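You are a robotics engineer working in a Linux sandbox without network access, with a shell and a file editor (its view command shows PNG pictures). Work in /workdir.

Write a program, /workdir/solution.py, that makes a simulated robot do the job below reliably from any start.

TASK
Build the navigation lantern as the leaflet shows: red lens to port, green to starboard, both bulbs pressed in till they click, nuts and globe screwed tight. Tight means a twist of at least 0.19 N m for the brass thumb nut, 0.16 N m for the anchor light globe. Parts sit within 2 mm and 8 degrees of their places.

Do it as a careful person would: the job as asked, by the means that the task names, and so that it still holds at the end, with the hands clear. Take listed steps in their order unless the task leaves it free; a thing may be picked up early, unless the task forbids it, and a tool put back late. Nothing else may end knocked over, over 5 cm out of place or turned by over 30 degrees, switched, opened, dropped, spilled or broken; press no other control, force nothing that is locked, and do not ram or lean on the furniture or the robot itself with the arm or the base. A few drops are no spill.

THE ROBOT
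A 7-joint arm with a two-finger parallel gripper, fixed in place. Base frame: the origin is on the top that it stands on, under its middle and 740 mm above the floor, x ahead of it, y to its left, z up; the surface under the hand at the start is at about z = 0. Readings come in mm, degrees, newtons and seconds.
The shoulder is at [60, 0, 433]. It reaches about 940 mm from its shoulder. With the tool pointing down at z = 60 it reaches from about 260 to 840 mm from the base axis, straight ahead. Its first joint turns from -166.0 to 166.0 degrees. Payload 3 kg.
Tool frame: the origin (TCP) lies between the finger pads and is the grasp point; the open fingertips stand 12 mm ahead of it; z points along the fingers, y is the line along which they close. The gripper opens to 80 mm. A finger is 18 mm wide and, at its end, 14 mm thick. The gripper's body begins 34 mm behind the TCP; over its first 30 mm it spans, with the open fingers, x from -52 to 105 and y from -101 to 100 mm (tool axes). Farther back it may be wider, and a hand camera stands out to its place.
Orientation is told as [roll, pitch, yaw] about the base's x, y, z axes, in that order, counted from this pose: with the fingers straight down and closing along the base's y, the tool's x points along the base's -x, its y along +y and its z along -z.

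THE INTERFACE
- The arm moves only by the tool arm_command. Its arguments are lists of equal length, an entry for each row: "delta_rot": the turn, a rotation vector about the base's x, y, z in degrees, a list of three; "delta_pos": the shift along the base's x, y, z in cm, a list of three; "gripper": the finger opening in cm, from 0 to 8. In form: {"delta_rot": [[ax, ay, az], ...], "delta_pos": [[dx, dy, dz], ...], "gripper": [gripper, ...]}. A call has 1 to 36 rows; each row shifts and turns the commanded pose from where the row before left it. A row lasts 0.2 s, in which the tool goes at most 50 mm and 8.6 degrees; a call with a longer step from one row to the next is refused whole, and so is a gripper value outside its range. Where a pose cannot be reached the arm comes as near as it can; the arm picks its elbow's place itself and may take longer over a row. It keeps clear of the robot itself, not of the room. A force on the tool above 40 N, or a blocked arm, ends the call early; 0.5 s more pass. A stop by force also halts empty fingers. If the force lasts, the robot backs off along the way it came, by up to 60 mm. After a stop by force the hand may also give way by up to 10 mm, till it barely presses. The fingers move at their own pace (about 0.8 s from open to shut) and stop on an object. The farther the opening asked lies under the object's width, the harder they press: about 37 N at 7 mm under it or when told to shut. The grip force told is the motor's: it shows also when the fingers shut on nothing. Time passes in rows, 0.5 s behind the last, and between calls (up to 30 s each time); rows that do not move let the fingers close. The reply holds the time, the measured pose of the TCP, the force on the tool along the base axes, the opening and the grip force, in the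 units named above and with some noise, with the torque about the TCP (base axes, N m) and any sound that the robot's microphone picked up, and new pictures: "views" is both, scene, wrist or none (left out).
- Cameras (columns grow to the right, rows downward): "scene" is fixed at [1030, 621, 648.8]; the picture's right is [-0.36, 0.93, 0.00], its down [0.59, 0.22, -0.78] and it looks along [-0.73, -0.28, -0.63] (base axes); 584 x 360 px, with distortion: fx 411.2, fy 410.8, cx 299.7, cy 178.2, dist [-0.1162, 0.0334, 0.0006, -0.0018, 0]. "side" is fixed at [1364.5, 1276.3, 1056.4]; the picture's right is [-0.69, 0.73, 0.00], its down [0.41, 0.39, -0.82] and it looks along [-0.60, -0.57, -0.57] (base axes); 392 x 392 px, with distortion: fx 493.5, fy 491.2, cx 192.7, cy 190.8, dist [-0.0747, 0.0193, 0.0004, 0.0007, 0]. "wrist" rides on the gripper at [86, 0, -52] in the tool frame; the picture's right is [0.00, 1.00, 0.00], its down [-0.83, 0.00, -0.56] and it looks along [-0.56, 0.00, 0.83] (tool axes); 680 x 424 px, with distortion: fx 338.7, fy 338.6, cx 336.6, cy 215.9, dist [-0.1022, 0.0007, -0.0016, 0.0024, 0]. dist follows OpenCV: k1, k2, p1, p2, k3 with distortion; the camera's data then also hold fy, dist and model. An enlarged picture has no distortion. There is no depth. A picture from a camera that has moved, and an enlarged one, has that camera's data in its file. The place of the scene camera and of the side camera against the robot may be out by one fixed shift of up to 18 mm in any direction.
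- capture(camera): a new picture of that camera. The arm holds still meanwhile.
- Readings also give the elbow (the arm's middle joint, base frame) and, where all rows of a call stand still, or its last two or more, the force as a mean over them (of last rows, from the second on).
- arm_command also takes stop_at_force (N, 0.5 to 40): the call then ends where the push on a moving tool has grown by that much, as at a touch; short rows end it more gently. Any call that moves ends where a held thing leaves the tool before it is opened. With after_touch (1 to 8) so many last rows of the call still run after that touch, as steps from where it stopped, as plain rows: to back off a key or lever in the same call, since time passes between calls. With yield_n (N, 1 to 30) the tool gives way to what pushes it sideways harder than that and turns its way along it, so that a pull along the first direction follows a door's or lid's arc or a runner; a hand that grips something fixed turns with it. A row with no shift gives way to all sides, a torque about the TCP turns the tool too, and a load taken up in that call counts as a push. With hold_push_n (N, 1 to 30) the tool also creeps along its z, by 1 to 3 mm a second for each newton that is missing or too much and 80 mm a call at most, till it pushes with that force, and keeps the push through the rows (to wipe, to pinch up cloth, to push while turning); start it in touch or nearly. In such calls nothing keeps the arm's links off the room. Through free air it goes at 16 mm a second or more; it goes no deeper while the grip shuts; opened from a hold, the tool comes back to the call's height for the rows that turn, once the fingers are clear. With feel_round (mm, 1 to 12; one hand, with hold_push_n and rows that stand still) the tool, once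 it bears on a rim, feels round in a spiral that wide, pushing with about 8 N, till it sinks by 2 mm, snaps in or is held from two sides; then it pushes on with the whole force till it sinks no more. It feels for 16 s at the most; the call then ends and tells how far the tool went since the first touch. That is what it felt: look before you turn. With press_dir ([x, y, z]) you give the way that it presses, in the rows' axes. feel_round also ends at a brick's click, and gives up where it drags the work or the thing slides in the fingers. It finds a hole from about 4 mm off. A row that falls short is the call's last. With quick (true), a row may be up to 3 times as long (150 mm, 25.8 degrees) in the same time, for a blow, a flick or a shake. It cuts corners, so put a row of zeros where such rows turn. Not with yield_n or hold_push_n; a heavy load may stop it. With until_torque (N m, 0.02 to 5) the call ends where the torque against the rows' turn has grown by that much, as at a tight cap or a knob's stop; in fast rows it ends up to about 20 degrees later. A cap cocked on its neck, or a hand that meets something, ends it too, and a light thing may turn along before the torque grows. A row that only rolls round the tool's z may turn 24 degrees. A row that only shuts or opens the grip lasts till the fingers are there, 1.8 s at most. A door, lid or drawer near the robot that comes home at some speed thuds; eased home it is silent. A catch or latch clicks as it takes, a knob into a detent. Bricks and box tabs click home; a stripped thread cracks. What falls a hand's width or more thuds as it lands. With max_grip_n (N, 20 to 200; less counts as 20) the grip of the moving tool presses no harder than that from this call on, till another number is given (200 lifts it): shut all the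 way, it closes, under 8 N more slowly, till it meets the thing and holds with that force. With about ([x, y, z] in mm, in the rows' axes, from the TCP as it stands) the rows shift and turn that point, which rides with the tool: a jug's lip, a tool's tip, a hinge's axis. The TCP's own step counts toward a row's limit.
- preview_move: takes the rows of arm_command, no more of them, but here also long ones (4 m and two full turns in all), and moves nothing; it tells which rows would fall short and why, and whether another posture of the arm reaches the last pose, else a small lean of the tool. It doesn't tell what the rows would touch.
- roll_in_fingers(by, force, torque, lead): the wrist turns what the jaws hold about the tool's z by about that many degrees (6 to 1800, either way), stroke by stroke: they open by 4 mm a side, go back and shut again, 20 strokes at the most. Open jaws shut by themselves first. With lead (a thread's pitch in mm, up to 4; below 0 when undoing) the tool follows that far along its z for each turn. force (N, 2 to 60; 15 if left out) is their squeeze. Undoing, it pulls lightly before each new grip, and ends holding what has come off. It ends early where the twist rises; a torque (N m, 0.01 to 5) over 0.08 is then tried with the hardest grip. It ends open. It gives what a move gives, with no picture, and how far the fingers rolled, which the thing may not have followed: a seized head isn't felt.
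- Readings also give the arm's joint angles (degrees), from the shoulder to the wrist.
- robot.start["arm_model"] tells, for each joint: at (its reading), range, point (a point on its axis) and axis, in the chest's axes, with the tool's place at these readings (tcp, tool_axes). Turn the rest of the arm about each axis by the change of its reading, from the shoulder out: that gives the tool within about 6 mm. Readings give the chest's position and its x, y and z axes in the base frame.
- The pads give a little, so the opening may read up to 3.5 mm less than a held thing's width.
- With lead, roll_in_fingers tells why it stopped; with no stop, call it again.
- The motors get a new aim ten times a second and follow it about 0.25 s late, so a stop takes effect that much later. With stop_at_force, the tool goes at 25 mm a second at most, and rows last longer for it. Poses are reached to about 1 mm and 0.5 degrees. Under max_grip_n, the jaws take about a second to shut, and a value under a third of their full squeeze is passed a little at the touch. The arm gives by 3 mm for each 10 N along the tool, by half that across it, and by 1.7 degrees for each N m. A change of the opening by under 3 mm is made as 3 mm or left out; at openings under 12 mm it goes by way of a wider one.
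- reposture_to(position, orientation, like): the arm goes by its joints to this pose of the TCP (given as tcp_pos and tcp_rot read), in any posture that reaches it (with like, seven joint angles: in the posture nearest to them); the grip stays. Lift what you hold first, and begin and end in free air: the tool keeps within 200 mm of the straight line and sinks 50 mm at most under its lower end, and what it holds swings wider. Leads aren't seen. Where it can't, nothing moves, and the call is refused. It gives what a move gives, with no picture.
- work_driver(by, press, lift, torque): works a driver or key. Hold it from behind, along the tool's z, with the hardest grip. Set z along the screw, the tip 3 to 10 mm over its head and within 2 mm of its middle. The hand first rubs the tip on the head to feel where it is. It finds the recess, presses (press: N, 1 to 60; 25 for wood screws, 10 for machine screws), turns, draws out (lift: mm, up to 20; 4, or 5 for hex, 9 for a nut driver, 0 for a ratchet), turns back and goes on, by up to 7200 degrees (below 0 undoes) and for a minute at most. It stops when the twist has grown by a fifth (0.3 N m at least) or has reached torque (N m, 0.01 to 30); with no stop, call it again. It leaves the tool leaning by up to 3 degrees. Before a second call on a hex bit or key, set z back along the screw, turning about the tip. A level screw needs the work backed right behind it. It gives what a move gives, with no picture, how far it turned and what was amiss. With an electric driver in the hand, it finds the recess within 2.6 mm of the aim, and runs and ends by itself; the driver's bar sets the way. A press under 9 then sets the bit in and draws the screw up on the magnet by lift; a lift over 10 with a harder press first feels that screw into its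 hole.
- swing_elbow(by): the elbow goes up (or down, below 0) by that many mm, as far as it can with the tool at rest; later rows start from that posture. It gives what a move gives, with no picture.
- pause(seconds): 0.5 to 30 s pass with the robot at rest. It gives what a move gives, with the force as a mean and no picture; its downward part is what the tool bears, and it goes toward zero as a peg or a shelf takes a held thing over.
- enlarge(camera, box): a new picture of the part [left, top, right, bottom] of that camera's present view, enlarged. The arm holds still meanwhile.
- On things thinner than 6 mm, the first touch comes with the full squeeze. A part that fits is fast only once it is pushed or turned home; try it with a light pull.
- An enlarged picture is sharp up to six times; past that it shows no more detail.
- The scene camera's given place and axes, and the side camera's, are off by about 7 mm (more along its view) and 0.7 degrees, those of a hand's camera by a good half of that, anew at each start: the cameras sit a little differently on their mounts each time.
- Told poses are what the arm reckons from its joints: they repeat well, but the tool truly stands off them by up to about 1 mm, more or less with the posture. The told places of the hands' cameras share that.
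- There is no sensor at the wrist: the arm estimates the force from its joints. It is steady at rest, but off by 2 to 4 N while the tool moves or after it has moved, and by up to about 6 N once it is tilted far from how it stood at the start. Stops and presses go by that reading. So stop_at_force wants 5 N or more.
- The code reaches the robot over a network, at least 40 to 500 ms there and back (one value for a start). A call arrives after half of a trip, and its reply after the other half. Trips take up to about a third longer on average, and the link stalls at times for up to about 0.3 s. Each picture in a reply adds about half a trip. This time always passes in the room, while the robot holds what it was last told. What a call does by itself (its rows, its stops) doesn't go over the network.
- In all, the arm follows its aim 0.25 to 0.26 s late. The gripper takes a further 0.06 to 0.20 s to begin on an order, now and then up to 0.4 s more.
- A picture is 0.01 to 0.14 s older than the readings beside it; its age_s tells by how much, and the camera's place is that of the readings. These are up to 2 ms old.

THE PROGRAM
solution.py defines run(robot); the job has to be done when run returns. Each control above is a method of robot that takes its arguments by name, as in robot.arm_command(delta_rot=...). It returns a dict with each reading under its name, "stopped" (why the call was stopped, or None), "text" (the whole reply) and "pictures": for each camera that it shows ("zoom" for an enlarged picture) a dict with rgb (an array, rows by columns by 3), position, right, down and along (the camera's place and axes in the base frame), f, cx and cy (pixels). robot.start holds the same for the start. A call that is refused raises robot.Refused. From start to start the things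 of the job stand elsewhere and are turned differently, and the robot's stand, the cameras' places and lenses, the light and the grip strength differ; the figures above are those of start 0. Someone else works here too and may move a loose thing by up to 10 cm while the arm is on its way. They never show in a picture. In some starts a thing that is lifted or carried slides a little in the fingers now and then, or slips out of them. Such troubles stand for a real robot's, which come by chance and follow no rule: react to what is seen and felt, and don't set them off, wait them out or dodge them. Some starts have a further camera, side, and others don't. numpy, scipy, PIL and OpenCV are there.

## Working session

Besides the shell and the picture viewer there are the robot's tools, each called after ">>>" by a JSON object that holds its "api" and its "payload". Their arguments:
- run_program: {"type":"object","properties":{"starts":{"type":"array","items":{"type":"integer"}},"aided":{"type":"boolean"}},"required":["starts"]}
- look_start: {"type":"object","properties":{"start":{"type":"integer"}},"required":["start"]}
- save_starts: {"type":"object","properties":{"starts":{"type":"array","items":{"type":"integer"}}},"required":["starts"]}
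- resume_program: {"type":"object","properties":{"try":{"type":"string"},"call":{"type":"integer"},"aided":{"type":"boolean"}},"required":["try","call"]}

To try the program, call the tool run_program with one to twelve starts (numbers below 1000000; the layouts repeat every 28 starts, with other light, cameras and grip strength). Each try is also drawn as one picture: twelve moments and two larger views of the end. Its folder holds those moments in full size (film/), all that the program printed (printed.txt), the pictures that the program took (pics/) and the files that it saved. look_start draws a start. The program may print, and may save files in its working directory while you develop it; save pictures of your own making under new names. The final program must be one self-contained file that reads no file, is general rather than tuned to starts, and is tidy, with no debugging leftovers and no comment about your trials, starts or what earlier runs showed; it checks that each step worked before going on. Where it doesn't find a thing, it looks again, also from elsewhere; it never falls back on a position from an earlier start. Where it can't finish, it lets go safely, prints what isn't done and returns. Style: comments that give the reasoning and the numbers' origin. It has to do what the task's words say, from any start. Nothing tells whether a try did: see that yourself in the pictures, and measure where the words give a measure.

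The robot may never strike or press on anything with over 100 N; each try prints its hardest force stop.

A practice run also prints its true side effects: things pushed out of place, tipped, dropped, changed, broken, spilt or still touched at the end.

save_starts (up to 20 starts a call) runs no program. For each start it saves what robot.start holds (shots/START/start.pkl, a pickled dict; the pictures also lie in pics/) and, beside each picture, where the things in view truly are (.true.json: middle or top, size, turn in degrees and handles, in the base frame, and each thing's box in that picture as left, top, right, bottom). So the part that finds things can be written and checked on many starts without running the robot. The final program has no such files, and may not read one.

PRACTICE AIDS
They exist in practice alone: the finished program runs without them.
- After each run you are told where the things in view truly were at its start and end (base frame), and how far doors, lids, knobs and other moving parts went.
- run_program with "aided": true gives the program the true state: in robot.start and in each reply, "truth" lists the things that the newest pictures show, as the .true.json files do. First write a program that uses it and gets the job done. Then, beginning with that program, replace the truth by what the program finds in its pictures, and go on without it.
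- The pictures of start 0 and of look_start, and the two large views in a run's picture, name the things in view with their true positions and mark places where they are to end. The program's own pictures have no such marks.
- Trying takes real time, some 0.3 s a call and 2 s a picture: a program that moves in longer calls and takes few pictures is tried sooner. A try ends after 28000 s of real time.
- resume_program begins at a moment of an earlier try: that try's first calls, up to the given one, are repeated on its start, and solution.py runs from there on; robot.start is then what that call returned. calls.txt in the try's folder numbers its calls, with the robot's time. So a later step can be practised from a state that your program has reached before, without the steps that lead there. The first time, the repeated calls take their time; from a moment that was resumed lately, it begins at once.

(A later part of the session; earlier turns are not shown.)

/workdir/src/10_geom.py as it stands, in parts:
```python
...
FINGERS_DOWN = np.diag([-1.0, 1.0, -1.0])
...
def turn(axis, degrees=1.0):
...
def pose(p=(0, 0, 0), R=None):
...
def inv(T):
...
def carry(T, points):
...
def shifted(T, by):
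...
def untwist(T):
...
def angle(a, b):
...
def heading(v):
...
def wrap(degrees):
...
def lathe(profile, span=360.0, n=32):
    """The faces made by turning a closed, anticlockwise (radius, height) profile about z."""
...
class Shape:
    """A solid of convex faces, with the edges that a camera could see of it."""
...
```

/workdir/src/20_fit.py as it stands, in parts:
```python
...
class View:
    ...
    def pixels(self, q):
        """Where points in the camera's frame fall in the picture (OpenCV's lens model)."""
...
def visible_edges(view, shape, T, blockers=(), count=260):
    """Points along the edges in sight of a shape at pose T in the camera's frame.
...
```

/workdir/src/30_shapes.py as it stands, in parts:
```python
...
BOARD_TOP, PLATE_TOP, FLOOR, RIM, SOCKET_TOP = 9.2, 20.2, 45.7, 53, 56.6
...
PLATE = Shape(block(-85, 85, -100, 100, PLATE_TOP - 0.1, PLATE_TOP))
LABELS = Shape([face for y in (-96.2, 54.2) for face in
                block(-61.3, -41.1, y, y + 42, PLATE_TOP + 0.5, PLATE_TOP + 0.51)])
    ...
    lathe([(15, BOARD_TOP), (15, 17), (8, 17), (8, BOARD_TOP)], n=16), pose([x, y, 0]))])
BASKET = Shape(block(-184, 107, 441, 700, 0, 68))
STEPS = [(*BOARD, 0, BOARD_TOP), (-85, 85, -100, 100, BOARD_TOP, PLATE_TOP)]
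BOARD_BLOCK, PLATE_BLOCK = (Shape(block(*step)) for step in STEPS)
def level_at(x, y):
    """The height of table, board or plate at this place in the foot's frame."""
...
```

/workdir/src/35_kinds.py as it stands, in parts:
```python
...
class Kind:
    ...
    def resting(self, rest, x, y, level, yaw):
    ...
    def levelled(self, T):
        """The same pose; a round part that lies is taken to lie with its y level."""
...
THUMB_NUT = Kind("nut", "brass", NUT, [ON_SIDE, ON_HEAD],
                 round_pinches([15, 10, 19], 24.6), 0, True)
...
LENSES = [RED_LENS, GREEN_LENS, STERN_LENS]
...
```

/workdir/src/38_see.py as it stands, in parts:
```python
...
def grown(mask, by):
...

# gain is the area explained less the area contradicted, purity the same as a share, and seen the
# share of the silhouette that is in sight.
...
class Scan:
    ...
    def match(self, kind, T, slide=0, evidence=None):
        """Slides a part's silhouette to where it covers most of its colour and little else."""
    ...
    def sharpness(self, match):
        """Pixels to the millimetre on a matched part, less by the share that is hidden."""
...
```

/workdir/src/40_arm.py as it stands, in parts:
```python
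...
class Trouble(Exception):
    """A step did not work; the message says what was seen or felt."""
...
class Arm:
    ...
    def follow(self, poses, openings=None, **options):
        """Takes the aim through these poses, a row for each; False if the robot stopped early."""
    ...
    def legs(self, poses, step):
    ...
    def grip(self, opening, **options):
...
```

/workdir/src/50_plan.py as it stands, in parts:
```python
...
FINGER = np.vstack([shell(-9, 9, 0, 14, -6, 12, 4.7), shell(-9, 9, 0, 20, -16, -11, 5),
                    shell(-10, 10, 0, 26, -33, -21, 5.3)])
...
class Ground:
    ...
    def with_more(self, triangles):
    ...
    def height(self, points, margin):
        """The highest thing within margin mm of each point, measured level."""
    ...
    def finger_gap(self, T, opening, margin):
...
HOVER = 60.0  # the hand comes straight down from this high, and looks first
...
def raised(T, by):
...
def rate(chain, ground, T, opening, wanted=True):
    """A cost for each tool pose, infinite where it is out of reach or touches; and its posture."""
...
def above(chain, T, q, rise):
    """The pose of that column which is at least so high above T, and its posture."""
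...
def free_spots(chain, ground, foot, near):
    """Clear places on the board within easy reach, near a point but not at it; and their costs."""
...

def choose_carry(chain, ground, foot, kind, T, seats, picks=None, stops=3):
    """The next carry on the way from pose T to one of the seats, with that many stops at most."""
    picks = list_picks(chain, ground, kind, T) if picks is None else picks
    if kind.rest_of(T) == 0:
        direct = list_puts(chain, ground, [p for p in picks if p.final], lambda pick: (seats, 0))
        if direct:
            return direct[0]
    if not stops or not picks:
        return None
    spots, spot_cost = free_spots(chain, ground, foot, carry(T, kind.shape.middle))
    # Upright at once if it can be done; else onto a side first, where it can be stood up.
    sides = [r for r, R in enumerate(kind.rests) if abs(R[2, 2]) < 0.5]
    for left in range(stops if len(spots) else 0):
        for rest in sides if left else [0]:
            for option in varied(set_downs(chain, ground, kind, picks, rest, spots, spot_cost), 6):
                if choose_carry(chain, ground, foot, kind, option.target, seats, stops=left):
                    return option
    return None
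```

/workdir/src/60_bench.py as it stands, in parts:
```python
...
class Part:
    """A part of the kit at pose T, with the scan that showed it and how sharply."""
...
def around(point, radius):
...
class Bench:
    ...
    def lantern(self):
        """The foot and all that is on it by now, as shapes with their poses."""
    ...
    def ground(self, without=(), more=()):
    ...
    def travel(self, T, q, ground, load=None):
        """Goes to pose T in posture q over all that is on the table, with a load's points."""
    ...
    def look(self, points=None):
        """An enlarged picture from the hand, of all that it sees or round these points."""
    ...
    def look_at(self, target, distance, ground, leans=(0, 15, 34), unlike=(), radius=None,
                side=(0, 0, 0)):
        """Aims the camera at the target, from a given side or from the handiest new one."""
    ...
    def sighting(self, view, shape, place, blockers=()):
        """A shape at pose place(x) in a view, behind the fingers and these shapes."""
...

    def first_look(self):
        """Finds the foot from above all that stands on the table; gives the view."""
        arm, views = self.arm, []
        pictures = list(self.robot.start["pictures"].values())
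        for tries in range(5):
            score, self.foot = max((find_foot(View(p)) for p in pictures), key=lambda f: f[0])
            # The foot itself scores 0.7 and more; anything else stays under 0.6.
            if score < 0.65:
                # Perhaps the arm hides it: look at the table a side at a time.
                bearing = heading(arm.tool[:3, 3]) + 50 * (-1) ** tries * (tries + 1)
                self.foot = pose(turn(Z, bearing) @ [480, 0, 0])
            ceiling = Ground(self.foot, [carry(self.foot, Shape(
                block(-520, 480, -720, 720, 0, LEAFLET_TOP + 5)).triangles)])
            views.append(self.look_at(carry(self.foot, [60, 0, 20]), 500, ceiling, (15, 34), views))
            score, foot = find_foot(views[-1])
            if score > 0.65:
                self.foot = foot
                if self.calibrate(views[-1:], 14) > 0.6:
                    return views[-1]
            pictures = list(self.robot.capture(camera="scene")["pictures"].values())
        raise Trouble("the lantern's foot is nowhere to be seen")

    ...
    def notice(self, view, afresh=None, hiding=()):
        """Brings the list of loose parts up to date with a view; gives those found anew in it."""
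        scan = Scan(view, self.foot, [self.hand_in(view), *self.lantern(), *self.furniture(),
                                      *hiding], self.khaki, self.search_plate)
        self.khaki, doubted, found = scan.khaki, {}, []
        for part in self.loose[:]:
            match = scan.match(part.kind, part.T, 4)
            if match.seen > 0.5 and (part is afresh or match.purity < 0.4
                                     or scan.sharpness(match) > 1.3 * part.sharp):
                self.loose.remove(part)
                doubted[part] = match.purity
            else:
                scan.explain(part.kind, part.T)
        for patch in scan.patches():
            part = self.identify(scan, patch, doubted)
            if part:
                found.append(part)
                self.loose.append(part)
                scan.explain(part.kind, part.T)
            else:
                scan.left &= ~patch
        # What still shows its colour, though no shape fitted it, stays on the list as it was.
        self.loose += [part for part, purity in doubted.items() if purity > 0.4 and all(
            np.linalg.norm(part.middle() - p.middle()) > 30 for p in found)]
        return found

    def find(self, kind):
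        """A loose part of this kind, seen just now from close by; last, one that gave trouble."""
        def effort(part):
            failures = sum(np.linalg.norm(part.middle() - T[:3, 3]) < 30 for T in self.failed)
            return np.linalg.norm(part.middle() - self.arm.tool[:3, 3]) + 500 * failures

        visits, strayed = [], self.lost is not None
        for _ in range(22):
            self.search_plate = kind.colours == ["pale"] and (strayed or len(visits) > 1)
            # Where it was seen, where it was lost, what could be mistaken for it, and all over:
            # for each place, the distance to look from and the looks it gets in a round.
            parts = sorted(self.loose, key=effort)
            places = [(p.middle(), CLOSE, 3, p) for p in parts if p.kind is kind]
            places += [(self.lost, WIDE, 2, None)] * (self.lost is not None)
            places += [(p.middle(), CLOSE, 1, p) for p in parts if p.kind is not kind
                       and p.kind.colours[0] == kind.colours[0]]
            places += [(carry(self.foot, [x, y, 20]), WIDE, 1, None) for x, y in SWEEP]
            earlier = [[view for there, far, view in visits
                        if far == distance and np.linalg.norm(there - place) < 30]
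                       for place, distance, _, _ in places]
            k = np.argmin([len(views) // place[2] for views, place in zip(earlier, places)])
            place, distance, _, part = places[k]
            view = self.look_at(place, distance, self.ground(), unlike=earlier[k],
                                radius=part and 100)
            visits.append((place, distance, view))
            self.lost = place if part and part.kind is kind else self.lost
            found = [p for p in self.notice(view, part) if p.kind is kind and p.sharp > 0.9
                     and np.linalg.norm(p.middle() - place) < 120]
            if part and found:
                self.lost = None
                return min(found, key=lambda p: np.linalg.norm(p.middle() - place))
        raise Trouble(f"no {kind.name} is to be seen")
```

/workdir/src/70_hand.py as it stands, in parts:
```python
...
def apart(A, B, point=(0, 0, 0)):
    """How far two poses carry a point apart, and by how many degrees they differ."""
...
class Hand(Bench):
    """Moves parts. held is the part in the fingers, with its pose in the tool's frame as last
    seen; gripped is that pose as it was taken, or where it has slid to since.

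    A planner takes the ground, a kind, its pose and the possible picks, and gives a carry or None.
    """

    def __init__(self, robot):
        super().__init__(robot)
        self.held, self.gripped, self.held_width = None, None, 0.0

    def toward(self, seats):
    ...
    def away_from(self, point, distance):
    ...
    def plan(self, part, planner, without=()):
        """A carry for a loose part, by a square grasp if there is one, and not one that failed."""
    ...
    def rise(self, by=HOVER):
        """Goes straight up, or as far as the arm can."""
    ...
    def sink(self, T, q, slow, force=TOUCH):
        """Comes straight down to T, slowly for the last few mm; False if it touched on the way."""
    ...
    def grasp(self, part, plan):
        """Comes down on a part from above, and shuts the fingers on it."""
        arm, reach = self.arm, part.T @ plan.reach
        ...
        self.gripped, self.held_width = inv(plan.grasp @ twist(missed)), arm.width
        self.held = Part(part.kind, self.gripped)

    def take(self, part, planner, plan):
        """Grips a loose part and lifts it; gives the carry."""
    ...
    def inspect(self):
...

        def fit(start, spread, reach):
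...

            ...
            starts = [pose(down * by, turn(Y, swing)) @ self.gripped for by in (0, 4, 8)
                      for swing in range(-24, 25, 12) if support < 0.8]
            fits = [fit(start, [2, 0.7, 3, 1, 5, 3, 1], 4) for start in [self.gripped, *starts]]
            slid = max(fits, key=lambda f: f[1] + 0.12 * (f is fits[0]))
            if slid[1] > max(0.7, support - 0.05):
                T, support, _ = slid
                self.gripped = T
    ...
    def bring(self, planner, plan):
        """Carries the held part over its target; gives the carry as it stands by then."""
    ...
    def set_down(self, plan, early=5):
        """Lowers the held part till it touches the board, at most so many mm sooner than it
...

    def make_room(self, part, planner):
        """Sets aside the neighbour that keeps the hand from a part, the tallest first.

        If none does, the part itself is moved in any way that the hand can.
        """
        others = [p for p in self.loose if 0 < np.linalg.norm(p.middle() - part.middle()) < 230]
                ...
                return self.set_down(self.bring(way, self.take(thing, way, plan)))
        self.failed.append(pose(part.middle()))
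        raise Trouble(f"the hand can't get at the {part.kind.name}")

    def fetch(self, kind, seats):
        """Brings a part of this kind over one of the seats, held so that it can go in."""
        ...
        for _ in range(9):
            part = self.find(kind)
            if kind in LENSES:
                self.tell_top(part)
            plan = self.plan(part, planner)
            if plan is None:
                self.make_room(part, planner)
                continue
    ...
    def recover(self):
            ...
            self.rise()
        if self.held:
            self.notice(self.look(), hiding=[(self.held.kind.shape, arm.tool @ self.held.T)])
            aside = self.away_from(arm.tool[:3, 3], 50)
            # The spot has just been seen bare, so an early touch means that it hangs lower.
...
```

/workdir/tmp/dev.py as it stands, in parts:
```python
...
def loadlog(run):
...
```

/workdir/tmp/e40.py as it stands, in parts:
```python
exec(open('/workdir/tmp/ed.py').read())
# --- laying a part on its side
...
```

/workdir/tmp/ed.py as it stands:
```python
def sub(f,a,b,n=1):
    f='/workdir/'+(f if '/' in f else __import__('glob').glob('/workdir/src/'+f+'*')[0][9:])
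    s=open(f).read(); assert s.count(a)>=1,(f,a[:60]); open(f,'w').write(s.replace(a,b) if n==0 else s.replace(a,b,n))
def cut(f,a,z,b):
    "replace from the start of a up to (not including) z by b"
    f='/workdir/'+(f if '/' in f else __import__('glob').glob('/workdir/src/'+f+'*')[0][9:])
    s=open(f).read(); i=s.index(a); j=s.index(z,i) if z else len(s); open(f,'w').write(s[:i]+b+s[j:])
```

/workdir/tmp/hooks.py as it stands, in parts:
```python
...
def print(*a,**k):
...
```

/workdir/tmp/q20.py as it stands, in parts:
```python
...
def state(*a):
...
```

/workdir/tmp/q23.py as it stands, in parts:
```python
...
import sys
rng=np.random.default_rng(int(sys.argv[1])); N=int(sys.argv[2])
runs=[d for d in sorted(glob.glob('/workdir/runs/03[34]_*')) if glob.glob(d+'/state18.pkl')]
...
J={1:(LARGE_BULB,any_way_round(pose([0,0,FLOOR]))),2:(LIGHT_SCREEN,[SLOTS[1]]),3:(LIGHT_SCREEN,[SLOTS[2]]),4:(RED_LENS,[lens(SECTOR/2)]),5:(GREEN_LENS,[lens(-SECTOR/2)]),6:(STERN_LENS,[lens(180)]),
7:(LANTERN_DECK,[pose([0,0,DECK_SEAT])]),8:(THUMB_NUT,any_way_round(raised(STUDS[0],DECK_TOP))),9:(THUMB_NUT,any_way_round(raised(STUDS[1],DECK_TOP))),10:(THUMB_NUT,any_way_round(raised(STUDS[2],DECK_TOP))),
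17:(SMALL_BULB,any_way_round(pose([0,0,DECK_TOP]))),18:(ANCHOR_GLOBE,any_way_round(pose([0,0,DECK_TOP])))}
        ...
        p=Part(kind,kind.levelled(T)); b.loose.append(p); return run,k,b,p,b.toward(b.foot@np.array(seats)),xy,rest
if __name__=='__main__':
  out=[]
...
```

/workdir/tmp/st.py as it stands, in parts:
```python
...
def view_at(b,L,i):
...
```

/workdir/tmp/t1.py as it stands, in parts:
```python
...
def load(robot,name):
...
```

View /workdir/tmp/m.png

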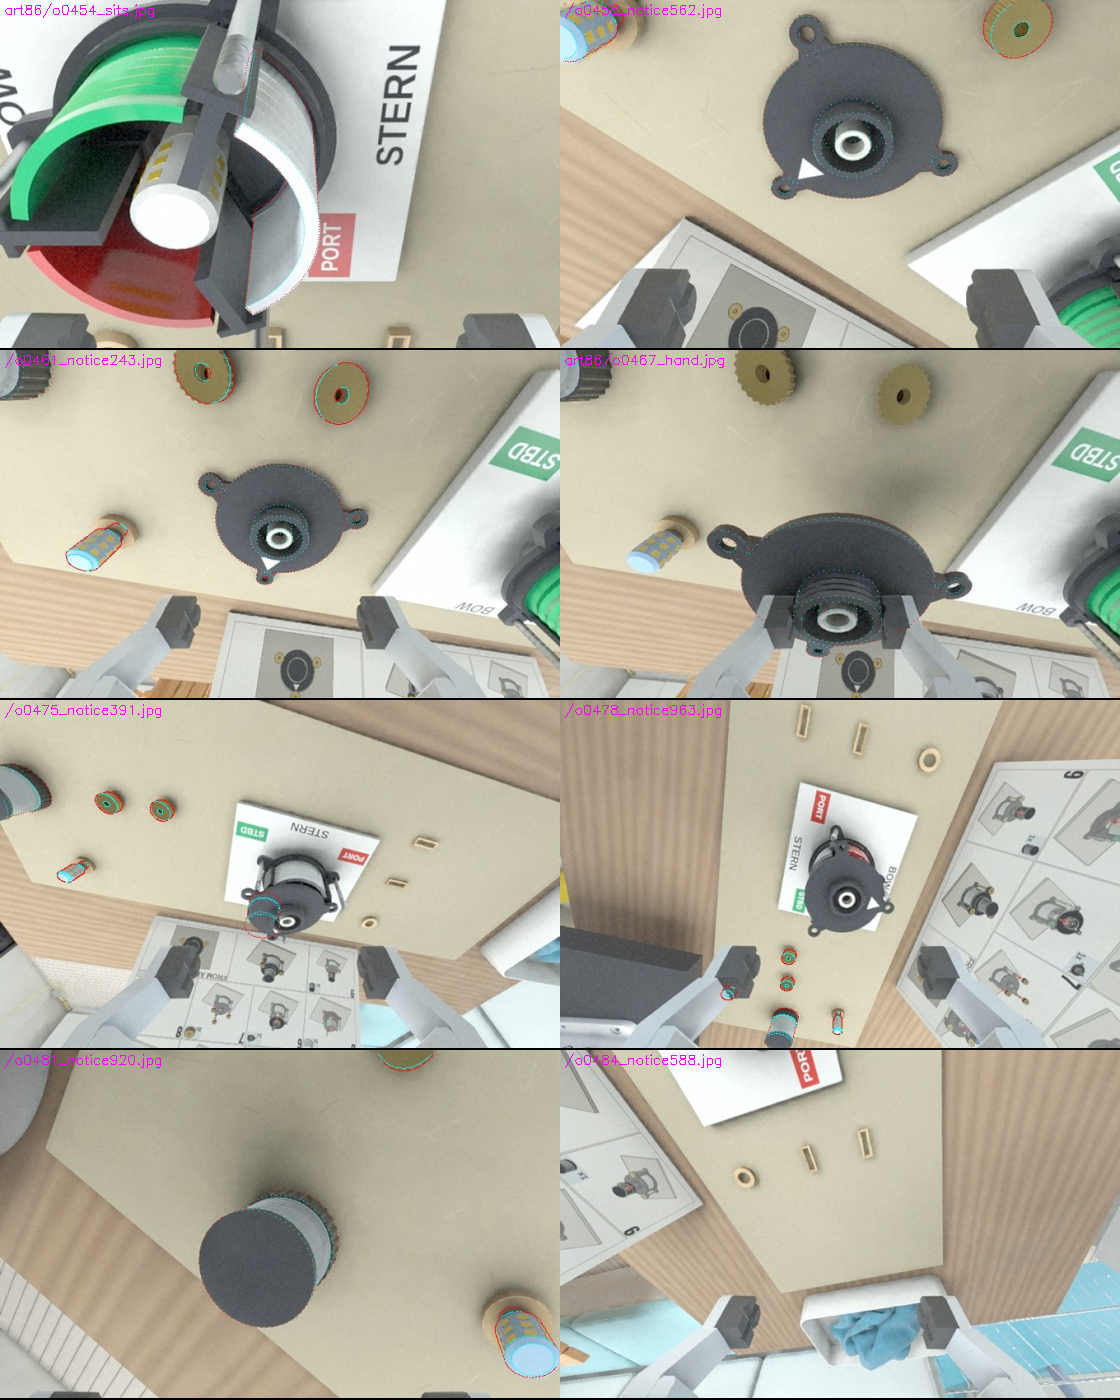

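```bash
cd /workdir; python - <<'E'
import re,glob,collections,numpy as np
D=collections.defaultdict(list)
for f in glob.glob('runs/03[2-6]*/trace.txt'):
    if 'start84' in f: continue
    t=open(f).read()
    for m in re.finditer(r'# sits (.*?) (\d\.\d\d)',t): D[m.group(1)].append(float(m.group(2)))
    for m in re.finditer(r'# gap \S+ sup (\d\.\d\d)',t): D['nut'].append(float(m.group(1)))
for k,v in D.items(): print(k,len(v),np.sort(v)[:8],np.median(v))
F=np.array([[float(x) for x in m.group(1).split()] for f in glob.glob('runs/03[2-6]*/trace.txt') if 'start84' not in f for m in re.finditer(r'# foot \[(.*?)\]',open(f).read())])
print(len(F),np.abs(F).max(0),np.percentile(np.abs(F),99,axis=0))
E
cat src/10_geom.py | sed -n 1,152p
```

```text
screen 96 [0.75 0.82 0.87 0.88 0.89 0.89 0.93 0.93] 0.98
red lens 38 [0.89 0.89 0.91 0.91 0.92 0.93 0.93 0.93] 0.97
green lens 38 [0.77 0.82 0.83 0.83 0.84 0.84 0.84 0.85] 0.9
stern lens 37 [0.94 0.94 0.95 0.96 0.96 0.97 0.97 0.97] 0.98
deck 36 [0.8  0.8  0.81 0.81 0.82 0.82 0.82 0.82] 0.85
globe 68 [0.68 0.69 0.7  0.71 0.71 0.72 0.73 0.73] 0.795
nut 467 [0.82 0.82 0.83 0.84 0.84 0.84 0.84 0.84] 0.92
924 [1.63 1.25 0.72 0.38 0.25 0.26] [1.0431 0.9354 0.5777 0.21   0.1977 0.1777]
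"""Builds the navigation lantern in the order of its leaflet.

All parts are found by their colours in pictures from the hand's camera, and then measured by
laying the edges of their known shapes on those of the pictures. A part that lies where, or how,
it can't be taken for its place is first set down otherwise. Each part is looked at in the fingers
and again in its place; the bulbs have to click, and the nuts and the globe to resist the twist.
A step that fails is cleared up after and begun again.

Lengths are in millimetres, angles in degrees and forces in newtons.
"""

import copy
import itertools
from collections import namedtuple

import cv2
import numpy as np
from scipy.ndimage import gaussian_filter1d
from scipy.spatial.transform import Rotation

# ---------------------------------------------------------------------------------------------
# Poses (4 x 4 matrices) and shapes
# ---------------------------------------------------------------------------------------------

X, Y, Z = np.eye(3)
FINGERS_DOWN = np.diag([-1.0, 1.0, -1.0])


def unit(v):
    v = np.asarray(v, float)
    return v / np.maximum(np.linalg.norm(v, axis=-1, keepdims=True), 1e-12)


def turn(axis, degrees=1.0):
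    return Rotation.from_rotvec(np.radians(np.asarray(axis, float) * degrees)).as_matrix()


def rotvec(R):
    return np.degrees(Rotation.from_matrix(R[:3, :3]).as_rotvec())


def pose(p=(0, 0, 0), R=None):
    T = np.eye(4)
    T[:3, 3] = p
    if R is not None:
        T[:3, :3] = R
    return T


def inv(T):
    return pose(-T[:3, :3].T @ T[:3, 3], T[:3, :3].T)


def carry(T, points):
    return np.asarray(points, float) @ T[:3, :3].T + T[:3, 3]


def shifted(T, by):
    return pose(T[:3, 3] + by, T[:3, :3])


def twist(v):
    """A small motion: three shifts in mm, then three turns in degrees."""
    return pose(v[:3], turn(v[3:]))


def untwist(T):
    return np.r_[T[:3, 3], rotvec(T)]


def angle(a, b):
    return np.degrees(np.arccos(np.clip(np.dot(unit(a), unit(b)), -1, 1)))


def heading(v):
    return np.degrees(np.arctan2(v[1], v[0]))


def wrap(degrees):
    return (degrees + 180) % 360 - 180


def prism(outline, z0, z1):
    """The faces of an upright prism on a convex, anticlockwise outline."""
    low = [(x, y, z0) for x, y in outline]
    high = [(x, y, z1) for x, y in outline]
    sides = [[low[i - 1], low[i], high[i], high[i - 1]] for i in range(len(low))]
    return [np.array(f, float) for f in sides + [high, low[::-1]]]


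def block(x0, x1, y0, y1, z0, z1):
    return prism([(x0, y0), (x1, y0), (x1, y1), (x0, y1)], z0, z1)


def lathe(profile, span=360.0, n=32):
    """The faces made by turning a closed, anticlockwise (radius, height) profile about z."""
    a = np.radians(np.linspace(-span / 2, span / 2, n + 1))
    rings = [np.c_[r * np.cos(a), r * np.sin(a), np.full(n + 1, z)] for r, z in profile]
    faces = []
    for k in range(len(profile)):
        u, v = rings[k - 1], rings[k]
        if profile[k - 1][0] == 0 and profile[k][0] == 0:
            continue
        if profile[k - 1][0] == 0:
            faces.append(v[:0:-1])
        elif profile[k][0] == 0:
            faces.append(u[:-1])
        else:
            faces += [np.array([u[i], u[i + 1], v[i + 1], v[i]]) for i in range(n)]
    if span < 360:
        faces += [np.array([r[0] for r in rings]), np.array([r[-1] for r in rings[::-1]])]
    return faces


def moved(faces, T):
    return [carry(T, f) for f in faces]


class Shape:
    """A solid of convex faces, with the edges that a camera could see of it."""

    def __init__(self, faces):
        self.faces = faces
        self.normals = unit([np.cross(f, np.roll(f, -1, 0)).sum(0) for f in faces])
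        self.triangles = np.array([f[[0, i, i + 1]] for f in faces for i in range(1, len(f) - 1)])
        self.corners = np.unique(np.round(np.vstack(faces), 4), axis=0)
        self.middle = (self.corners.min(0) + self.corners.max(0)) / 2
        self.radius = np.linalg.norm(self.corners - self.middle, axis=1).max()
        waiting, edges = {}, []
        for k, f in enumerate(faces):
            keys = [tuple(np.round(p, 3) + 0.0) for p in f]
            for i in range(len(f)):
                other = waiting.pop((keys[i], keys[i - 1]), None)
                if other is None:
                    waiting[keys[i - 1], keys[i]] = k
                else:
                    edges.append((f[i - 1], f[i], self.normals[k], self.normals[other]))
        self.start, self.end, self.left, self.right = np.array(edges).transpose(1, 0, 2)
        self.crease = (self.left * self.right).sum(1) < np.cos(np.radians(40))

    def surface(self, step):
        """Points about step apart on the faces, corners and edges among them."""
        rings = []
        for f in self.faces:
            middle, run = f.mean(0), np.roll(f, -1, 0) - f
            inward = np.linalg.norm(np.cross(unit(run), f - middle), axis=1).min()
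            outline = np.vstack([np.linspace(p, p + d, int(np.linalg.norm(d) / step) + 2)
                                 for p, d in zip(f, run)])
            rings += [middle + s * (outline - middle) for s in np.arange(1, 0, -step / inward)]
        points = np.vstack([self.corners] + rings)
        first = np.unique(np.round(points / step * 1.5), axis=0, return_index=True)[1]
        return points[first].astype(np.float32)
```

```bash
cd /workdir; cat > tmp/e41.py <<'E'
exec(open('/workdir/tmp/ed.py').read())
sub('50','''def choose_carry(chain''','''def choose_push(chain, ground, foot, kind, T):
    """For a part that the fingers can't get round: a push toward the free board with their tips.

    Gives the tool's pose and posture just behind the part, and the push; or None.
    """
    cloud, middle = carry(T, kind.cloud), carry(T, kind.shape.middle)
    crowded = ground.with_more(carry(T, kind.shape.triangles))
    spots = free_spots(chain, ground, foot, middle)[0]
    tips = np.array([pose(middle, turn(Z, yaw) @ FINGERS_DOWN @ turn(Y, lean)) @ pose(-10 * Z)
                     for yaw in range(0, 360, 15) for lean in range(-60, 61, 15)])
    lowest = (tips[:, 2, :3] @ FINGER.T).min(1) + tips[:, 2, 3]
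    tips = raised(tips, cloud[:, 2].min() + 3 - lowest)
    best = np.inf, None
    for push, lift in itertools.product(turn(np.outer(range(0, 360, 15), Z)) @ X * 40, (0, 8)):
        blocked = [(ground.height(cloud + s * push, 0) > cloud[:, 2] + 1.5).sum()
                   for s in np.linspace(0, 1, 9)]
        if max(blocked) > blocked[0] or lift > np.ptp(cloud[:, 2]) - 7:
            continue
        tools = raised(tips, lift)
        for _ in range(30):
            tools[crowded.finger_gap(tools, 0, 4) < 1, :3, 3] -= push / 20
        cost, q = rate(chain, crowded, tools, 0, np.linalg.norm(
            (tools - tips)[:, :2, 3], axis=1) < kind.shape.radius + 25)
        for s in (0.25, 0.5, 0.75, 1):
            cost += rate(chain, ground, pose(s * push) @ tools, 0, cost < np.inf)[0] / 4
        cost += lift / 4 + np.linalg.norm(spots - middle - push, axis=1).min(initial=999) / 3
        if cost.min() < best[0]:
            best = cost.min(), (tools[cost.argmin()], q[cost.argmin()], push)
    return best[1]


def choose_carry(chain''')
E
python tmp/e41.py; cat > tmp/q24.py <<'E'
exec(open('/workdir/tmp/q23.py').read().replace("__name__=='__main__'","0").replace('int(sys.argv[1])','0').replace('int(sys.argv[2])','0'))
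C=pickle.load(open('/workdir/tmp/none1.pkl','rb'))+pickle.load(open('/workdir/tmp/none2.pkl','rb'))
b=state('036_start82',10)
k82=max(int(f[-6:-4]) for f in glob.glob('/workdir/runs/036_start82/state*'))
C.append(('036_start82',k82,THUMB_NUT.resting(0,317.9,330.8,PLATE_TOP-.4,0)))
for run,k,T in C:
    kind,seats=J[k]; b=state(run,k); same=[p for p in b.loose if p.kind is kind]
    if same: b.loose.remove(same[0])
    p=Part(kind,T); b.loose.append(p); planner=b.toward(b.foot@np.array(seats)); s=[]
    for n in range(6):
        if b.plan(p,planner) or b.plan(p,b.away_from(p.middle(),100)) or b.plan(p,b.anyhow): s.append('OK'); break
        t=time.time(); r=choose_push(b.chain,b.ground([p]),b.foot,kind,p.T)
        if r is None: s.append('none'); break
        p.T=shifted(p.T,r[2]*.85); m=carry(inv(b.foot),p.middle()); c=carry(inv(b.foot)@p.T,kind.cloud); p.T=raised(p.T,(level_at(*c.T[:2])-c[:,2]).max())
        s.append('%s tilt %.0f %.0fs'%(m[:2].round(),angle(r[0][:3,2],-Z),time.time()-t))
    print(run,kind.name,carry(inv(b.foot),carry(T,kind.shape.middle)).round(),s,flush=True)
E
python tmp/q24.py
```

```text
033_start67 nut [ 79. -34.  28.] ['none']
033_start59 nut [-62.  64.  28.] ['[-92.  47.] tilt 60 2s', 'none']
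033_start64 nut [99. 72. 22.] ['[ 99. 106.] tilt 15 1s', 'OK']
034_start80 nut [ 74. -43.  28.] ['none']
033_start59 green lens [-65.  57.  28.] ['[-82.  28.] tilt 45 1s', '[-73.  61.] tilt 0 1s', '[-90.  31.] tilt 45 1s', '[-73.  61.] tilt 15 2s', '[-90.  31.] tilt 45 1s', '[-73.  61.] tilt 15 2s']
033_start64 nut [ 163. -234.   12.] ['none']
033_start62 large bulb [-211.  391.   20.] ['none']
033_start70 globe [129.  38.  36.] ['[129.   4.] tilt 15 1s', 'none']
034_start76 red lens [-229.  393.   23.] ['none']
034_start74 screen [-124. -390.   15.] ['[-124. -356.] tilt 45 2s', 'none']
036_start82 nut [ -3. -64.  28.] ['none']
```

```bash
cd /workdir; cat > tmp/e42.py <<'E'
exec(open('/workdir/tmp/ed.py').read())
cut('50','def choose_push(','def choose_carry(','''def choose_drag(chain, ground, foot, kind, T):
    """For a part that the fingers can't get round: a drag toward the free board under their tips.

    Gives the tool's pose and posture with the tips on the part, and the shift; or None.
    """
    cloud, middle = carry(T, kind.cloud), carry(T, kind.shape.middle)
    top = cloud[cloud[:, 2] > cloud[:, 2].max() - 1]
    places = np.vstack([top[np.linalg.norm(top - p, axis=1).argmin()] for p in around(middle, 7)])
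    # A leaning finger bears on the edge of its end.
    tools = np.array([pose(p, turn(Z, yaw) @ FINGERS_DOWN @ turn(Y, lean))
                      @ pose([9 * np.sign(lean), 0, -12]) for p in places
                      for yaw in range(0, 360, 15) for lean in range(-60, 61, 15)])
    first, q = rate(chain, ground, tools, 0)
    spots, best = free_spots(chain, ground, foot, middle)[0], (np.inf, None)
    for shift in turn(np.outer(range(0, 360, 15), Z)) @ X * 45:
        blocked = [(ground.height(cloud + s * shift, 0) > cloud[:, 2] + 1.5).sum()
                   for s in np.linspace(0, 1, 10)]
        cost = first + np.linalg.norm(spots - middle - shift, axis=1).min(initial=999) / 3
        for s in (0.25, 0.5, 0.75, 1):
            wanted = (cost < best[0]) & (max(blocked) <= blocked[0])
            cost += rate(chain, ground, pose(s * shift) @ tools, 0, wanted)[0] / 4
        if cost.min() < best[0]:
            best = cost.min(), (tools[cost.argmin()], q[cost.argmin()], shift)
    return best[1]


''')
E
python tmp/e42.py; sed -i 's/choose_push/choose_drag/' tmp/q24.py; python tmp/q24.py; python - <<'E'
exec(open('/workdir/tmp/dev.py').read())
for lean in (-45,0,45):
    T=pose([0,0,0],FINGERS_DOWN@turn(Y,lean))@pose([9*np.sign(lean),0,-12]); print(lean,carry(T,FINGER)[:,2].min())
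E
```

```text
033_start67 nut [ 79. -34.  28.] ['none']
033_start59 nut [-62.  64.  28.] ['[-43.  97.] tilt 45 0s', 'OK']
033_start64 nut [99. 72. 22.] ['[ 99. 111.] tilt 0 0s', 'OK']
034_start80 nut [ 74. -43.  28.] ['none']
033_start59 green lens [-65.  57.  28.] ['[-75.  94.] tilt 60 0s', 'OK']
033_start64 nut [ 163. -234.   12.] ['none']
033_start62 large bulb [-211.  391.   20.] ['none']
033_start70 globe [129.  38.  36.] ['[119.  75.] tilt 0 0s', 'OK']
034_start76 red lens [-229.  393.   23.] ['none']
034_start74 screen [-124. -390.   15.] ['[-115. -427.] tilt 45 0s', 'OK']
036_start82 nut [ -3. -64.  28.] ['[   7. -101.] tilt 45 0s', 'OK']
-45 0.0
0 0.0
45 0.0
```

```bash
cd /workdir; cat > tmp/e43.py <<'E'
exec(open('/workdir/tmp/ed.py').read())
sub('70','''    def make_room(self, part, planner):
        """Sets aside the neighbour that keeps the hand from a part, the tallest first.

        If none does, the part itself is moved in any way that the hand can.
        """''','''    def drag(self, part, T, q, shift):
        """Sets the shut fingertips on a part at pose T, and draws it along."""
        arm = self.arm
        arm.grip(0)
        self.travel(*above(self.chain, T, q, HOVER), self.ground())
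        self.sink(raised(T, -4), q, 8, 6)
        # 2 mm under the touch, the arm presses with 7 N.
        down = raised(arm.aim, -2)
        arm.follow(arm.legs([arm.aim, down, shifted(down, shift)], 2), stop_at_force=15)
        part.T = shifted(part.T, (arm.tool - down)[:3, 3] * (1, 1, 0))
        self.rise()

    def make_room(self, part, planner):
        """Sets aside the neighbour that keeps the hand from a part, the tallest first.

        If none does, the part itself is moved in any way that the hand can.
        """''')
sub('70','''        self.failed.append(pose(part.middle()))
        raise Trouble(f"the hand can't get at the {part.kind.name}")
''','''        way = choose_drag(self.chain, self.ground([part]), self.foot, part.kind, part.T)
        if way is None:
            self.failed.append(pose(part.middle()))
            raise Trouble(f"the hand can't get at the {part.kind.name}")
        self.drag(part, *way)
''')
# in-hand fit
sub('70','''        self.held, self.gripped, self.held_width = None, None, 0.0
''','''        self.held = self.gripped = self.unsquared = None
        self.held_width = 0.0
''')
sub('70','''        self.held = Part(part.kind, self.gripped)
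''','''        self.held, self.unsquared = Part(part.kind, self.gripped), inv(arm.tool) @ part.T
''')
sub('70','''    seen; gripped is that pose as it was taken, or where it has slid to since.
''','''    seen; gripped is that pose as it was taken, or where it has slid to since; unsquared is what
    it would be if the pads had not turned the part.
''')
sub('70','''                      for swing in range(-24, 25, 12) if support < 0.8]
            fits = [fit(start, [2, 0.7, 3, 1, 5, 3, 1], 4) for start in [self.gripped, *starts]]
            slid = max(fits, key=lambda f: f[1] + 0.12 * (f is fits[0]))
            if slid[1] > max(0.7, support - 0.05):
''','''                      for swing in range(-24, 25, 12)] + [self.unsquared]
            fits = [fit(start, [2, 0.7, 3, 1, 5, 3, 1], 4)
                    for start in [self.gripped] + starts * (support < 0.8)]
            # Of fits that are about as good, the one that asks for the least swing is likeliest.
            slid = max(fits, key=lambda f: f[1] + 0.12 * (f is fits[0])
                       - apart(f[0], self.gripped)[1] / 400)
            if slid[1] > np.clip(support + 0.1, 0.6, max(0.7, support - 0.05)):
''')
# lantern search
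sub('38','''# gain is the area explained''','''def strange_edges(view, known, blur):
    """For each of twelve directions, how near each pixel is to an edge that runs so, and that
    none of the known shapes accounts for. blur is in pixels.
    """
    slopes = np.stack([cv2.Sobel(np.sqrt(view.smooth + 12), cv2.CV_32F, *d) for d in np.eye(2, dtype=int)])
    dx, dy = np.take_along_axis(slopes, (slopes ** 2).sum(0).argmax(2)[None, ..., None], 3)[..., 0]
    edges = cv2.Canny(np.int16(100 * dx), np.int16(100 * dy), 150, 300, L2gradient=True) > 0
    known, expected = [(s, inv(view.camera) @ T) for s, T in known], np.zeros(edges.shape, bool)
    for shape, T in known:
        points = visible_edges(view, shape, T, [k for k in known if k[1] is not T], 1000)[0]
        expected[tuple(np.int32(view.pixels(carry(T, points)).T[::-1]))] = True
    edges &= grown(expected, 3) == 0
    runs = heading([-dy, dx])
    gaps = [cv2.distanceTransform(np.uint8(~edges | (abs(wrap(2 * (runs - a))) > 40)), cv2.DIST_L2, 3)
            for a in range(0, 180, 15)]
    return np.exp(-0.5 * (np.minimum(gaps, 99) / blur) ** 2)


def fallen_poses(views, known, kind, ground, centre):
    """The poses within 10 cm of a point in which a fallen part would best account for the strange
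    edges of these views, best first. It may lean by up to 40 degrees from any of its rests.
    """
    ticks = np.arange(-100, 101, 4, dtype=np.float32)
    grid = np.array([(x, y, 0) for x in ticks for y in ticks if np.hypot(x, y) < 100], np.float32)
    cloud = kind.cloud[::len(kind.cloud) // 200 + 1]
    nearness = [strange_edges(v, known, 2.5 * v.f[0] / np.linalg.norm(v.camera[:3, 3] - centre))
                for v in views]
    leans = [turn(turn(Z, a) @ X, by) for by, n in ((0, 1), (20, 6), (40, 10))
             for a in np.arange(n) * 360 / n]
    turns, found = np.empty((0, 3, 3)), []
    for lean, rest, yaw in itertools.product(leans, kind.rests, range(0, 360, 15)):
        R = turn(Z, yaw) @ lean @ rest
        axes = slice(2 if kind.turned else 0, 3)
        if ((turns * R)[..., axes].sum(1).min(1) > np.cos(np.radians(13))).any():
            continue
        turns = np.r_[turns, [R]]
        T = pose(centre - R @ kind.shape.middle, R)
        points = np.float32(carry(T, cloud)) + grid[:, None]
        drop = (ground.height(points, 0) - points[..., 2]).max(1)
        shifts, score = grid + drop[:, None] * Z, 0
        for view, near_edge in zip(views, nearness):
            back = inv(view.camera)
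            points, along, _ = visible_edges(view, kind.shape, back @ T, count=50)
            q = carry(back @ T, points)
            runs = view.pixels(carry(back @ T, points + along)) - view.pixels(q)
            uv = view.pixels(np.float32(q + (shifts @ back[:3, :3].T)[:, None]))
            u, v = np.int32(uv + 0.5).clip(0, view.size - 1).transpose(2, 0, 1)
            score += near_edge[np.int32(heading(runs.T) % 180 / 15 + 0.5) % 12, v, u].sum(1) / (
                len(points) + 5)
        found.append((score.max(), shifted(T, shifts[score.argmax()])))
    return [T for _, T in sorted(found, key=lambda f: -f[0])]


# gain is the area explained''')
sub('60','''    def find(self, kind):''','''    def search_lantern(self, kind, ground):
        """Looks for a part that has fallen on the lantern or against it, where colours tell
        nothing: by its edges, in three views.
        """
        centre, views = carry(self.foot, [0, 0, 70]), []
        for _ in range(3):
            views.append(self.look_at(centre, 250, ground, (15, 34), views, radius=95))
        others = [(p.kind.shape, p.T) for p in self.loose + self.mounted]
        known = [*self.lantern(), *others, (PLATE_BLOCK, self.foot), (LABELS, self.foot)]
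        fits = [self.fit(views, kind.shape, T, [5, 5, 5, 12, 12, 12], 6, known)
                for T in fallen_poses(views, known, kind, self.ground(), centre)[:12]]
        for T, support in sorted(fits, key=lambda f: -f[1]):
            part = Part(kind, kind.levelled(T), sharp=np.inf)
            if support > 0.7 and all(np.linalg.norm(part.middle() - carry(U, shape.middle)) > 8
                                     for shape, U in others):
                self.loose.append(part)
                return part
        return None

    def find(self, kind):''')
sub('60','''        for _ in range(22):
            self.search_plate = kind.colours == ["pale"] and (strayed or len(visits) > 1)
''','''        # A part that was lost over the lantern is soon looked for on it; any other, at last.
        on_lantern = 2 if strayed and np.linalg.norm((self.lost - self.foot[:3, 3])[:2]) < 120 else 21
        for looks in range(22):
            missing = strayed or looks > 1
            self.search_plate = missing and kind.colours == ["pale"]
            ground = self.ground(more=[(OVER_LANTERN, self.foot)] * missing)
            part = looks == on_lantern and self.search_lantern(kind, ground)
            if part:
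                self.lost = None
                return part
''')
sub('60','''            view = self.look_at(place, distance, self.ground(), unlike=earlier[k],
                                radius=part and 100)
''','''            view = self.look_at(place, distance, ground, unlike=earlier[k], radius=part and 100)
''')
sub('30','''BASKET = ''','''OVER_LANTERN = Shape(lathe([(0, 0), (75, 0), (75, 170), (0, 170)], n=16))  # room for a fallen part
BASKET = ''')
E
python tmp/e43.py; grep -n "sharp" src/*.py | cut -c1-160
```

```text
src/38_see.py:240:    def sharpness(self, match):
src/60_bench.py:6:    """A part of the kit at pose T, with the scan that showed it and how sharply."""
src/60_bench.py:8:    def __init__(self, kind, T, scan=None, sharp=0.0):
src/60_bench.py:9:        self.kind, self.T, self.scan, self.sharp = kind, T, scan, sharp
src/60_bench.py:292:                    part = Part(kind, kind.levelled(T), scan, scan.sharpness(match))
src/60_bench.py:323:                                     or scan.sharpness(match) > 1.3 * part.sharp):
src/60_bench.py:353:            part = Part(kind, kind.levelled(T), sharp=np.inf)
src/60_bench.py:393:            found = [p for p in self.notice(view, part) if p.kind is kind and p.sharp > 0.9
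```

```bash
cd /workdir; cat > tmp/e44.py <<'E'
exec(open('/workdir/tmp/ed.py').read())
sub('60','''    """A part of the kit at pose T, with the scan that showed it and how sharply."""

    def __init__(self, kind, T, scan=None, sharp=0.0):
        self.kind, self.T, self.scan, self.sharp = kind, T, scan, sharp
''','''    """A part of the kit at pose T, with the scan that showed it and how sharply.

    A perched one has fallen on the lantern, where a scan can't tell of it.
    """

    def __init__(self, kind, T, scan=None, sharp=0.0, perched=False):
        self.kind, self.T, self.scan, self.sharp, self.perched = kind, T, scan, sharp, perched
''')
sub('60','''            if match.seen > 0.5 and (part is afresh or match.purity < 0.4
                                     or scan.sharpness(match) > 1.3 * part.sharp):
''','''            if match.seen > 0.5 and not part.perched and (
                    part is afresh or match.purity < 0.4 or scan.sharpness(match) > 1.3 * part.sharp):
''')
sub('60','Part(kind, kind.levelled(T), sharp=np.inf)','Part(kind, kind.levelled(T), perched=True)')
sub('60','''            views.append(self.look_at(centre, 250, ground, (15, 34), views, radius=95))
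''','''            views.append(self.look_at(centre, 250, ground, (15, 34), views, radius=95))
            self.notice(views[-1])
''')
sub('60','''        visits, strayed = [], self.lost is not None
        # A part that was lost over the lantern is soon looked for on it; any other, at last.
        on_lantern = 2 if strayed and np.linalg.norm((self.lost - self.foot[:3, 3])[:2]) < 120 else 21
''','''        for part in [p for p in self.loose if p.perched]:
            self.loose.remove(part)
            self.lost = part.middle()
        visits, strayed = [], self.lost is not None
        # A part that was lost over the lantern is soon looked for on it; any other, at last.
        soon = strayed and np.linalg.norm((self.lost - self.foot[:3, 3])[:2]) < 120
''')
sub('60','part = looks == on_lantern and self.search_lantern(kind, ground)','part = looks in (2 if soon else 11, 21) and self.search_lantern(kind, ground)')
sub('60','any other, at last.','any other, later.')
cut('70','    def drag(self, part','    def fetch(self','''    def move(self, part, *planners):
        """Takes a part and sets it down as the first planner says that has a way; False if none."""
        for planner in planners:
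            plan = self.plan(part, planner)
            if plan:
                self.set_down(self.bring(planner, self.take(part, planner, plan)))
                return True
        return False

    def dislodge(self, part):
        """Moves a part from its spot in any way that the hand can: at worst, under its shut tips."""
        if self.move(part, self.away_from(part.middle(), 100), self.anyhow):
            return
        arm, way = self.arm, choose_drag(self.chain, self.ground([part]), self.foot, part.kind, part.T)
        if way is None:
            self.failed.append(pose(part.middle()))
            raise Trouble(f"the hand can't get at the {part.kind.name}")
        T, q, shift = way
        arm.grip(0)
        self.travel(*above(self.chain, T, q, HOVER), self.ground())
        self.sink(raised(T, -4), q, 8, 6)
        # 2 mm under the touch, the arm presses with 7 N.
        down = raised(arm.aim, -2)
        arm.follow(arm.legs([arm.aim, down, shifted(down, shift)], 2), stop_at_force=15)
        part.T = shifted(part.T, (arm.tool - down)[:3, 3] * (1, 1, 0))
        self.rise()

    def make_room(self, part, planner):
        """Sets aside the neighbour that keeps the hand from a part, the tallest first; if there is
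        none such, the part itself.
        """
        others = [p for p in self.loose if 0 < np.linalg.norm(p.middle() - part.middle()) < 230]
        others.sort(key=lambda p: -p.middle()[2])
        if self.plan(part, planner, others):
            others.sort(key=lambda p: not self.plan(part, planner, [p]))
            if any(self.move(p, self.away_from(part.middle(), 230)) for p in others):
                return
        self.dislodge(part)

''')
sub('70','''            part = self.find(kind)
            if kind in LENSES:
''','''            part = self.find(kind)
            if part.perched:
                self.dislodge(part)
                continue
            if kind in LENSES:
''')
sub('70','''        if self.held:
            self.notice(self.look(), hiding=[(self.held.kind.shape, arm.tool @ self.held.T)])
''','''        if self.foot is None:
            return
        view, held = self.look(), [(p.kind.shape, arm.tool @ p.T) for p in [self.held] if p]
        self.follow_foot(view, held)
        if self.held:
            self.notice(view, hiding=held)
''')
sub('60','''    def first_look(self):''','''    def follow_foot(self, view, blockers):
        """The lantern stands free: if a view shows it pushed aside, all on it is moved along."""
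        T, support = self.fit([view], PLATE, self.foot, [10, 10, 0.5, 0.05, 0.05, 4], 14,
                              [*self.lantern(), *blockers])
        if support > 0.85 and np.linalg.norm((T - self.foot)[:2, 3]) > 3:
            for part in self.mounted:
                part.T = T @ inv(self.foot) @ part.T
            self.foot = T

    def first_look(self):''')
E
python tmp/e44.py
cat > tmp/q25.py <<'E'
exec(open('/workdir/tmp/st.py').read())
# follow_foot on logged full views: start 84 after the lift, and ordinary ones
def tryit(b,v,bl=()):
    T,s=b.fit([v],PLATE,b.foot,[10,10,.5,.05,.05,4],14,[*b.lantern(),*bl]); S=b.sighting(v,PLATE,lambda x:T,b.lantern()); S.match(None,1); return np.round(untwist(inv(b.foot)@T),1),round(s,2),S.seen
b=state('036_start84',18); L=loadlog('036_start84')
for i in range(730,830):
    if L[i][0]=='enlarge' and L[i][1]['box']==[0,0,680,424]: print(i,*tryit(b,view_at(b,L,i)))
import re
for run in ('034_start69','036_start86','033_start59','036_start79'):
    L=loadlog(run); b=state(run,1); out=[]
    for i in range(30,len(L)):
        if L[i][0]=='enlarge' and np.ptp(L[i][1]['box'][::2])>500:
            try: x,s,n=tryit(b,view_at(b,L,i))
            except Exception as e: out.append(type(e).__name__); continue
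            if np.linalg.norm(x[:2])>2 and s>0.6: print(run,i,x,s,n)
    print(run,out[:5],len(out))
E
python tmp/q25.py
```

```text
738 [ 0.8 -0.   0.2 -0.  -0.  -0. ] 0.98 370
751 [ 1.4 -8.7 -0.2  0.  -0.   3.4] 0.63 363
784 [-7.7 -5.   0.4  0.   0.   2.6] 0.93 452
787 [-7.8 -5.2  0.6 -0.   0.   2.7] 0.9 479
790 [-7.3 -5.6  0.3 -0.  -0.   2.6] 1.0 360
793 [-7.4 -5.1  0.   0.   0.   2.6] 0.99 395
796 [-7.5 -5.4  0.5 -0.  -0.   2.7] 0.98 431
799 [-7.3 -5.2  0.3  0.   0.   2.6] 0.99 433
802 [-7.8 -0.5  0.1 -0.   0.   2.7] 0.93 406
805 [-7.5 -5.1  0.5  0.   0.   2.5] 1.0 405
808 [-8.5 -5.5  0.2  0.  -0.   2.8] 0.87 308
814 [-7.5 -4.7  0.4  0.   0.   2.6] 0.84 492
817 [-7.6 -5.4  0.6 -0.   0.   2.7] 0.85 469
034_start69 318 [-3.4 -0.4  0.   0.  -0.  -2.3] 0.78 97
034_start69 323 [ 1.2 -1.9  1.3  0.   0.   0. ] 0.96 451
034_start69 375 [ 0.6  2.2  0.  -0.  -0.  -0.1] 0.97 134
034_start69 420 [-3.8  0.5  0.   0.   0.   0. ] 0.81 230
034_start69 441 [ 0.5  2.4 -0.  -0.   0.   0.1] 0.89 105
034_start69 446 [ 1.2 -2.2  1.3  0.   0.   0.1] 0.95 452
034_start69 543 [-4.2  0.5  0.   0.   0.   0. ] 0.81 230
034_start69 564 [ 0.6  2.2 -0.  -0.   0.   0.1] 0.91 105
034_start69 569 [ 1.1 -2.3  1.2  0.   0.   0.1] 0.95 452
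034_start69 605 [-3.6  0.5  0.   0.   0.   0. ] 0.82 230
034_start69 626 [ 0.3  2.2 -0.  -0.   0.   0.1] 0.88 109
034_start69 631 [ 1.1 -2.4  1.1  0.   0.   0. ] 0.97 451
034_start69 682 [ 0.5  2.   0.  -0.  -0.  -0.1] 0.97 136
034_start69 727 [-8.7  0.6  0.   0.   0.   0. ] 0.77 231
034_start69 748 [ 0.5  2.2 -0.  -0.   0.   0.1] 0.89 105
034_start69 753 [ 1.3 -2.1  1.1  0.   0.   0. ] 0.95 451
034_start69 804 [ 0.7  1.9  0.  -0.  -0.  -0.1] 0.96 133
034_start69 [] 0
036_start86 [] 0
033_start59 144 [-0.1  2.2 -0.  -0.  -0.   0. ] 0.97 146
033_start59 226 [-1.8 -1.   0.  -0.   0.   0.1] 1.0 170
033_start59 301 [ 0.4  3.2  1.4 -0.1 -0.  -0.4] 1.0 421
033_start59 434 [-0.  -5.7  0.1 -0.  -0.   0. ] 0.72 202
033_start59 468 [-0.   4.7 -0.2 -0.  -0.   0. ] 0.76 285
033_start59 855 [ 0.4 -6.5 -0.1 -0.  -0.  -0. ] 0.67 289
033_start59 [] 0
036_start79 [] 0
```

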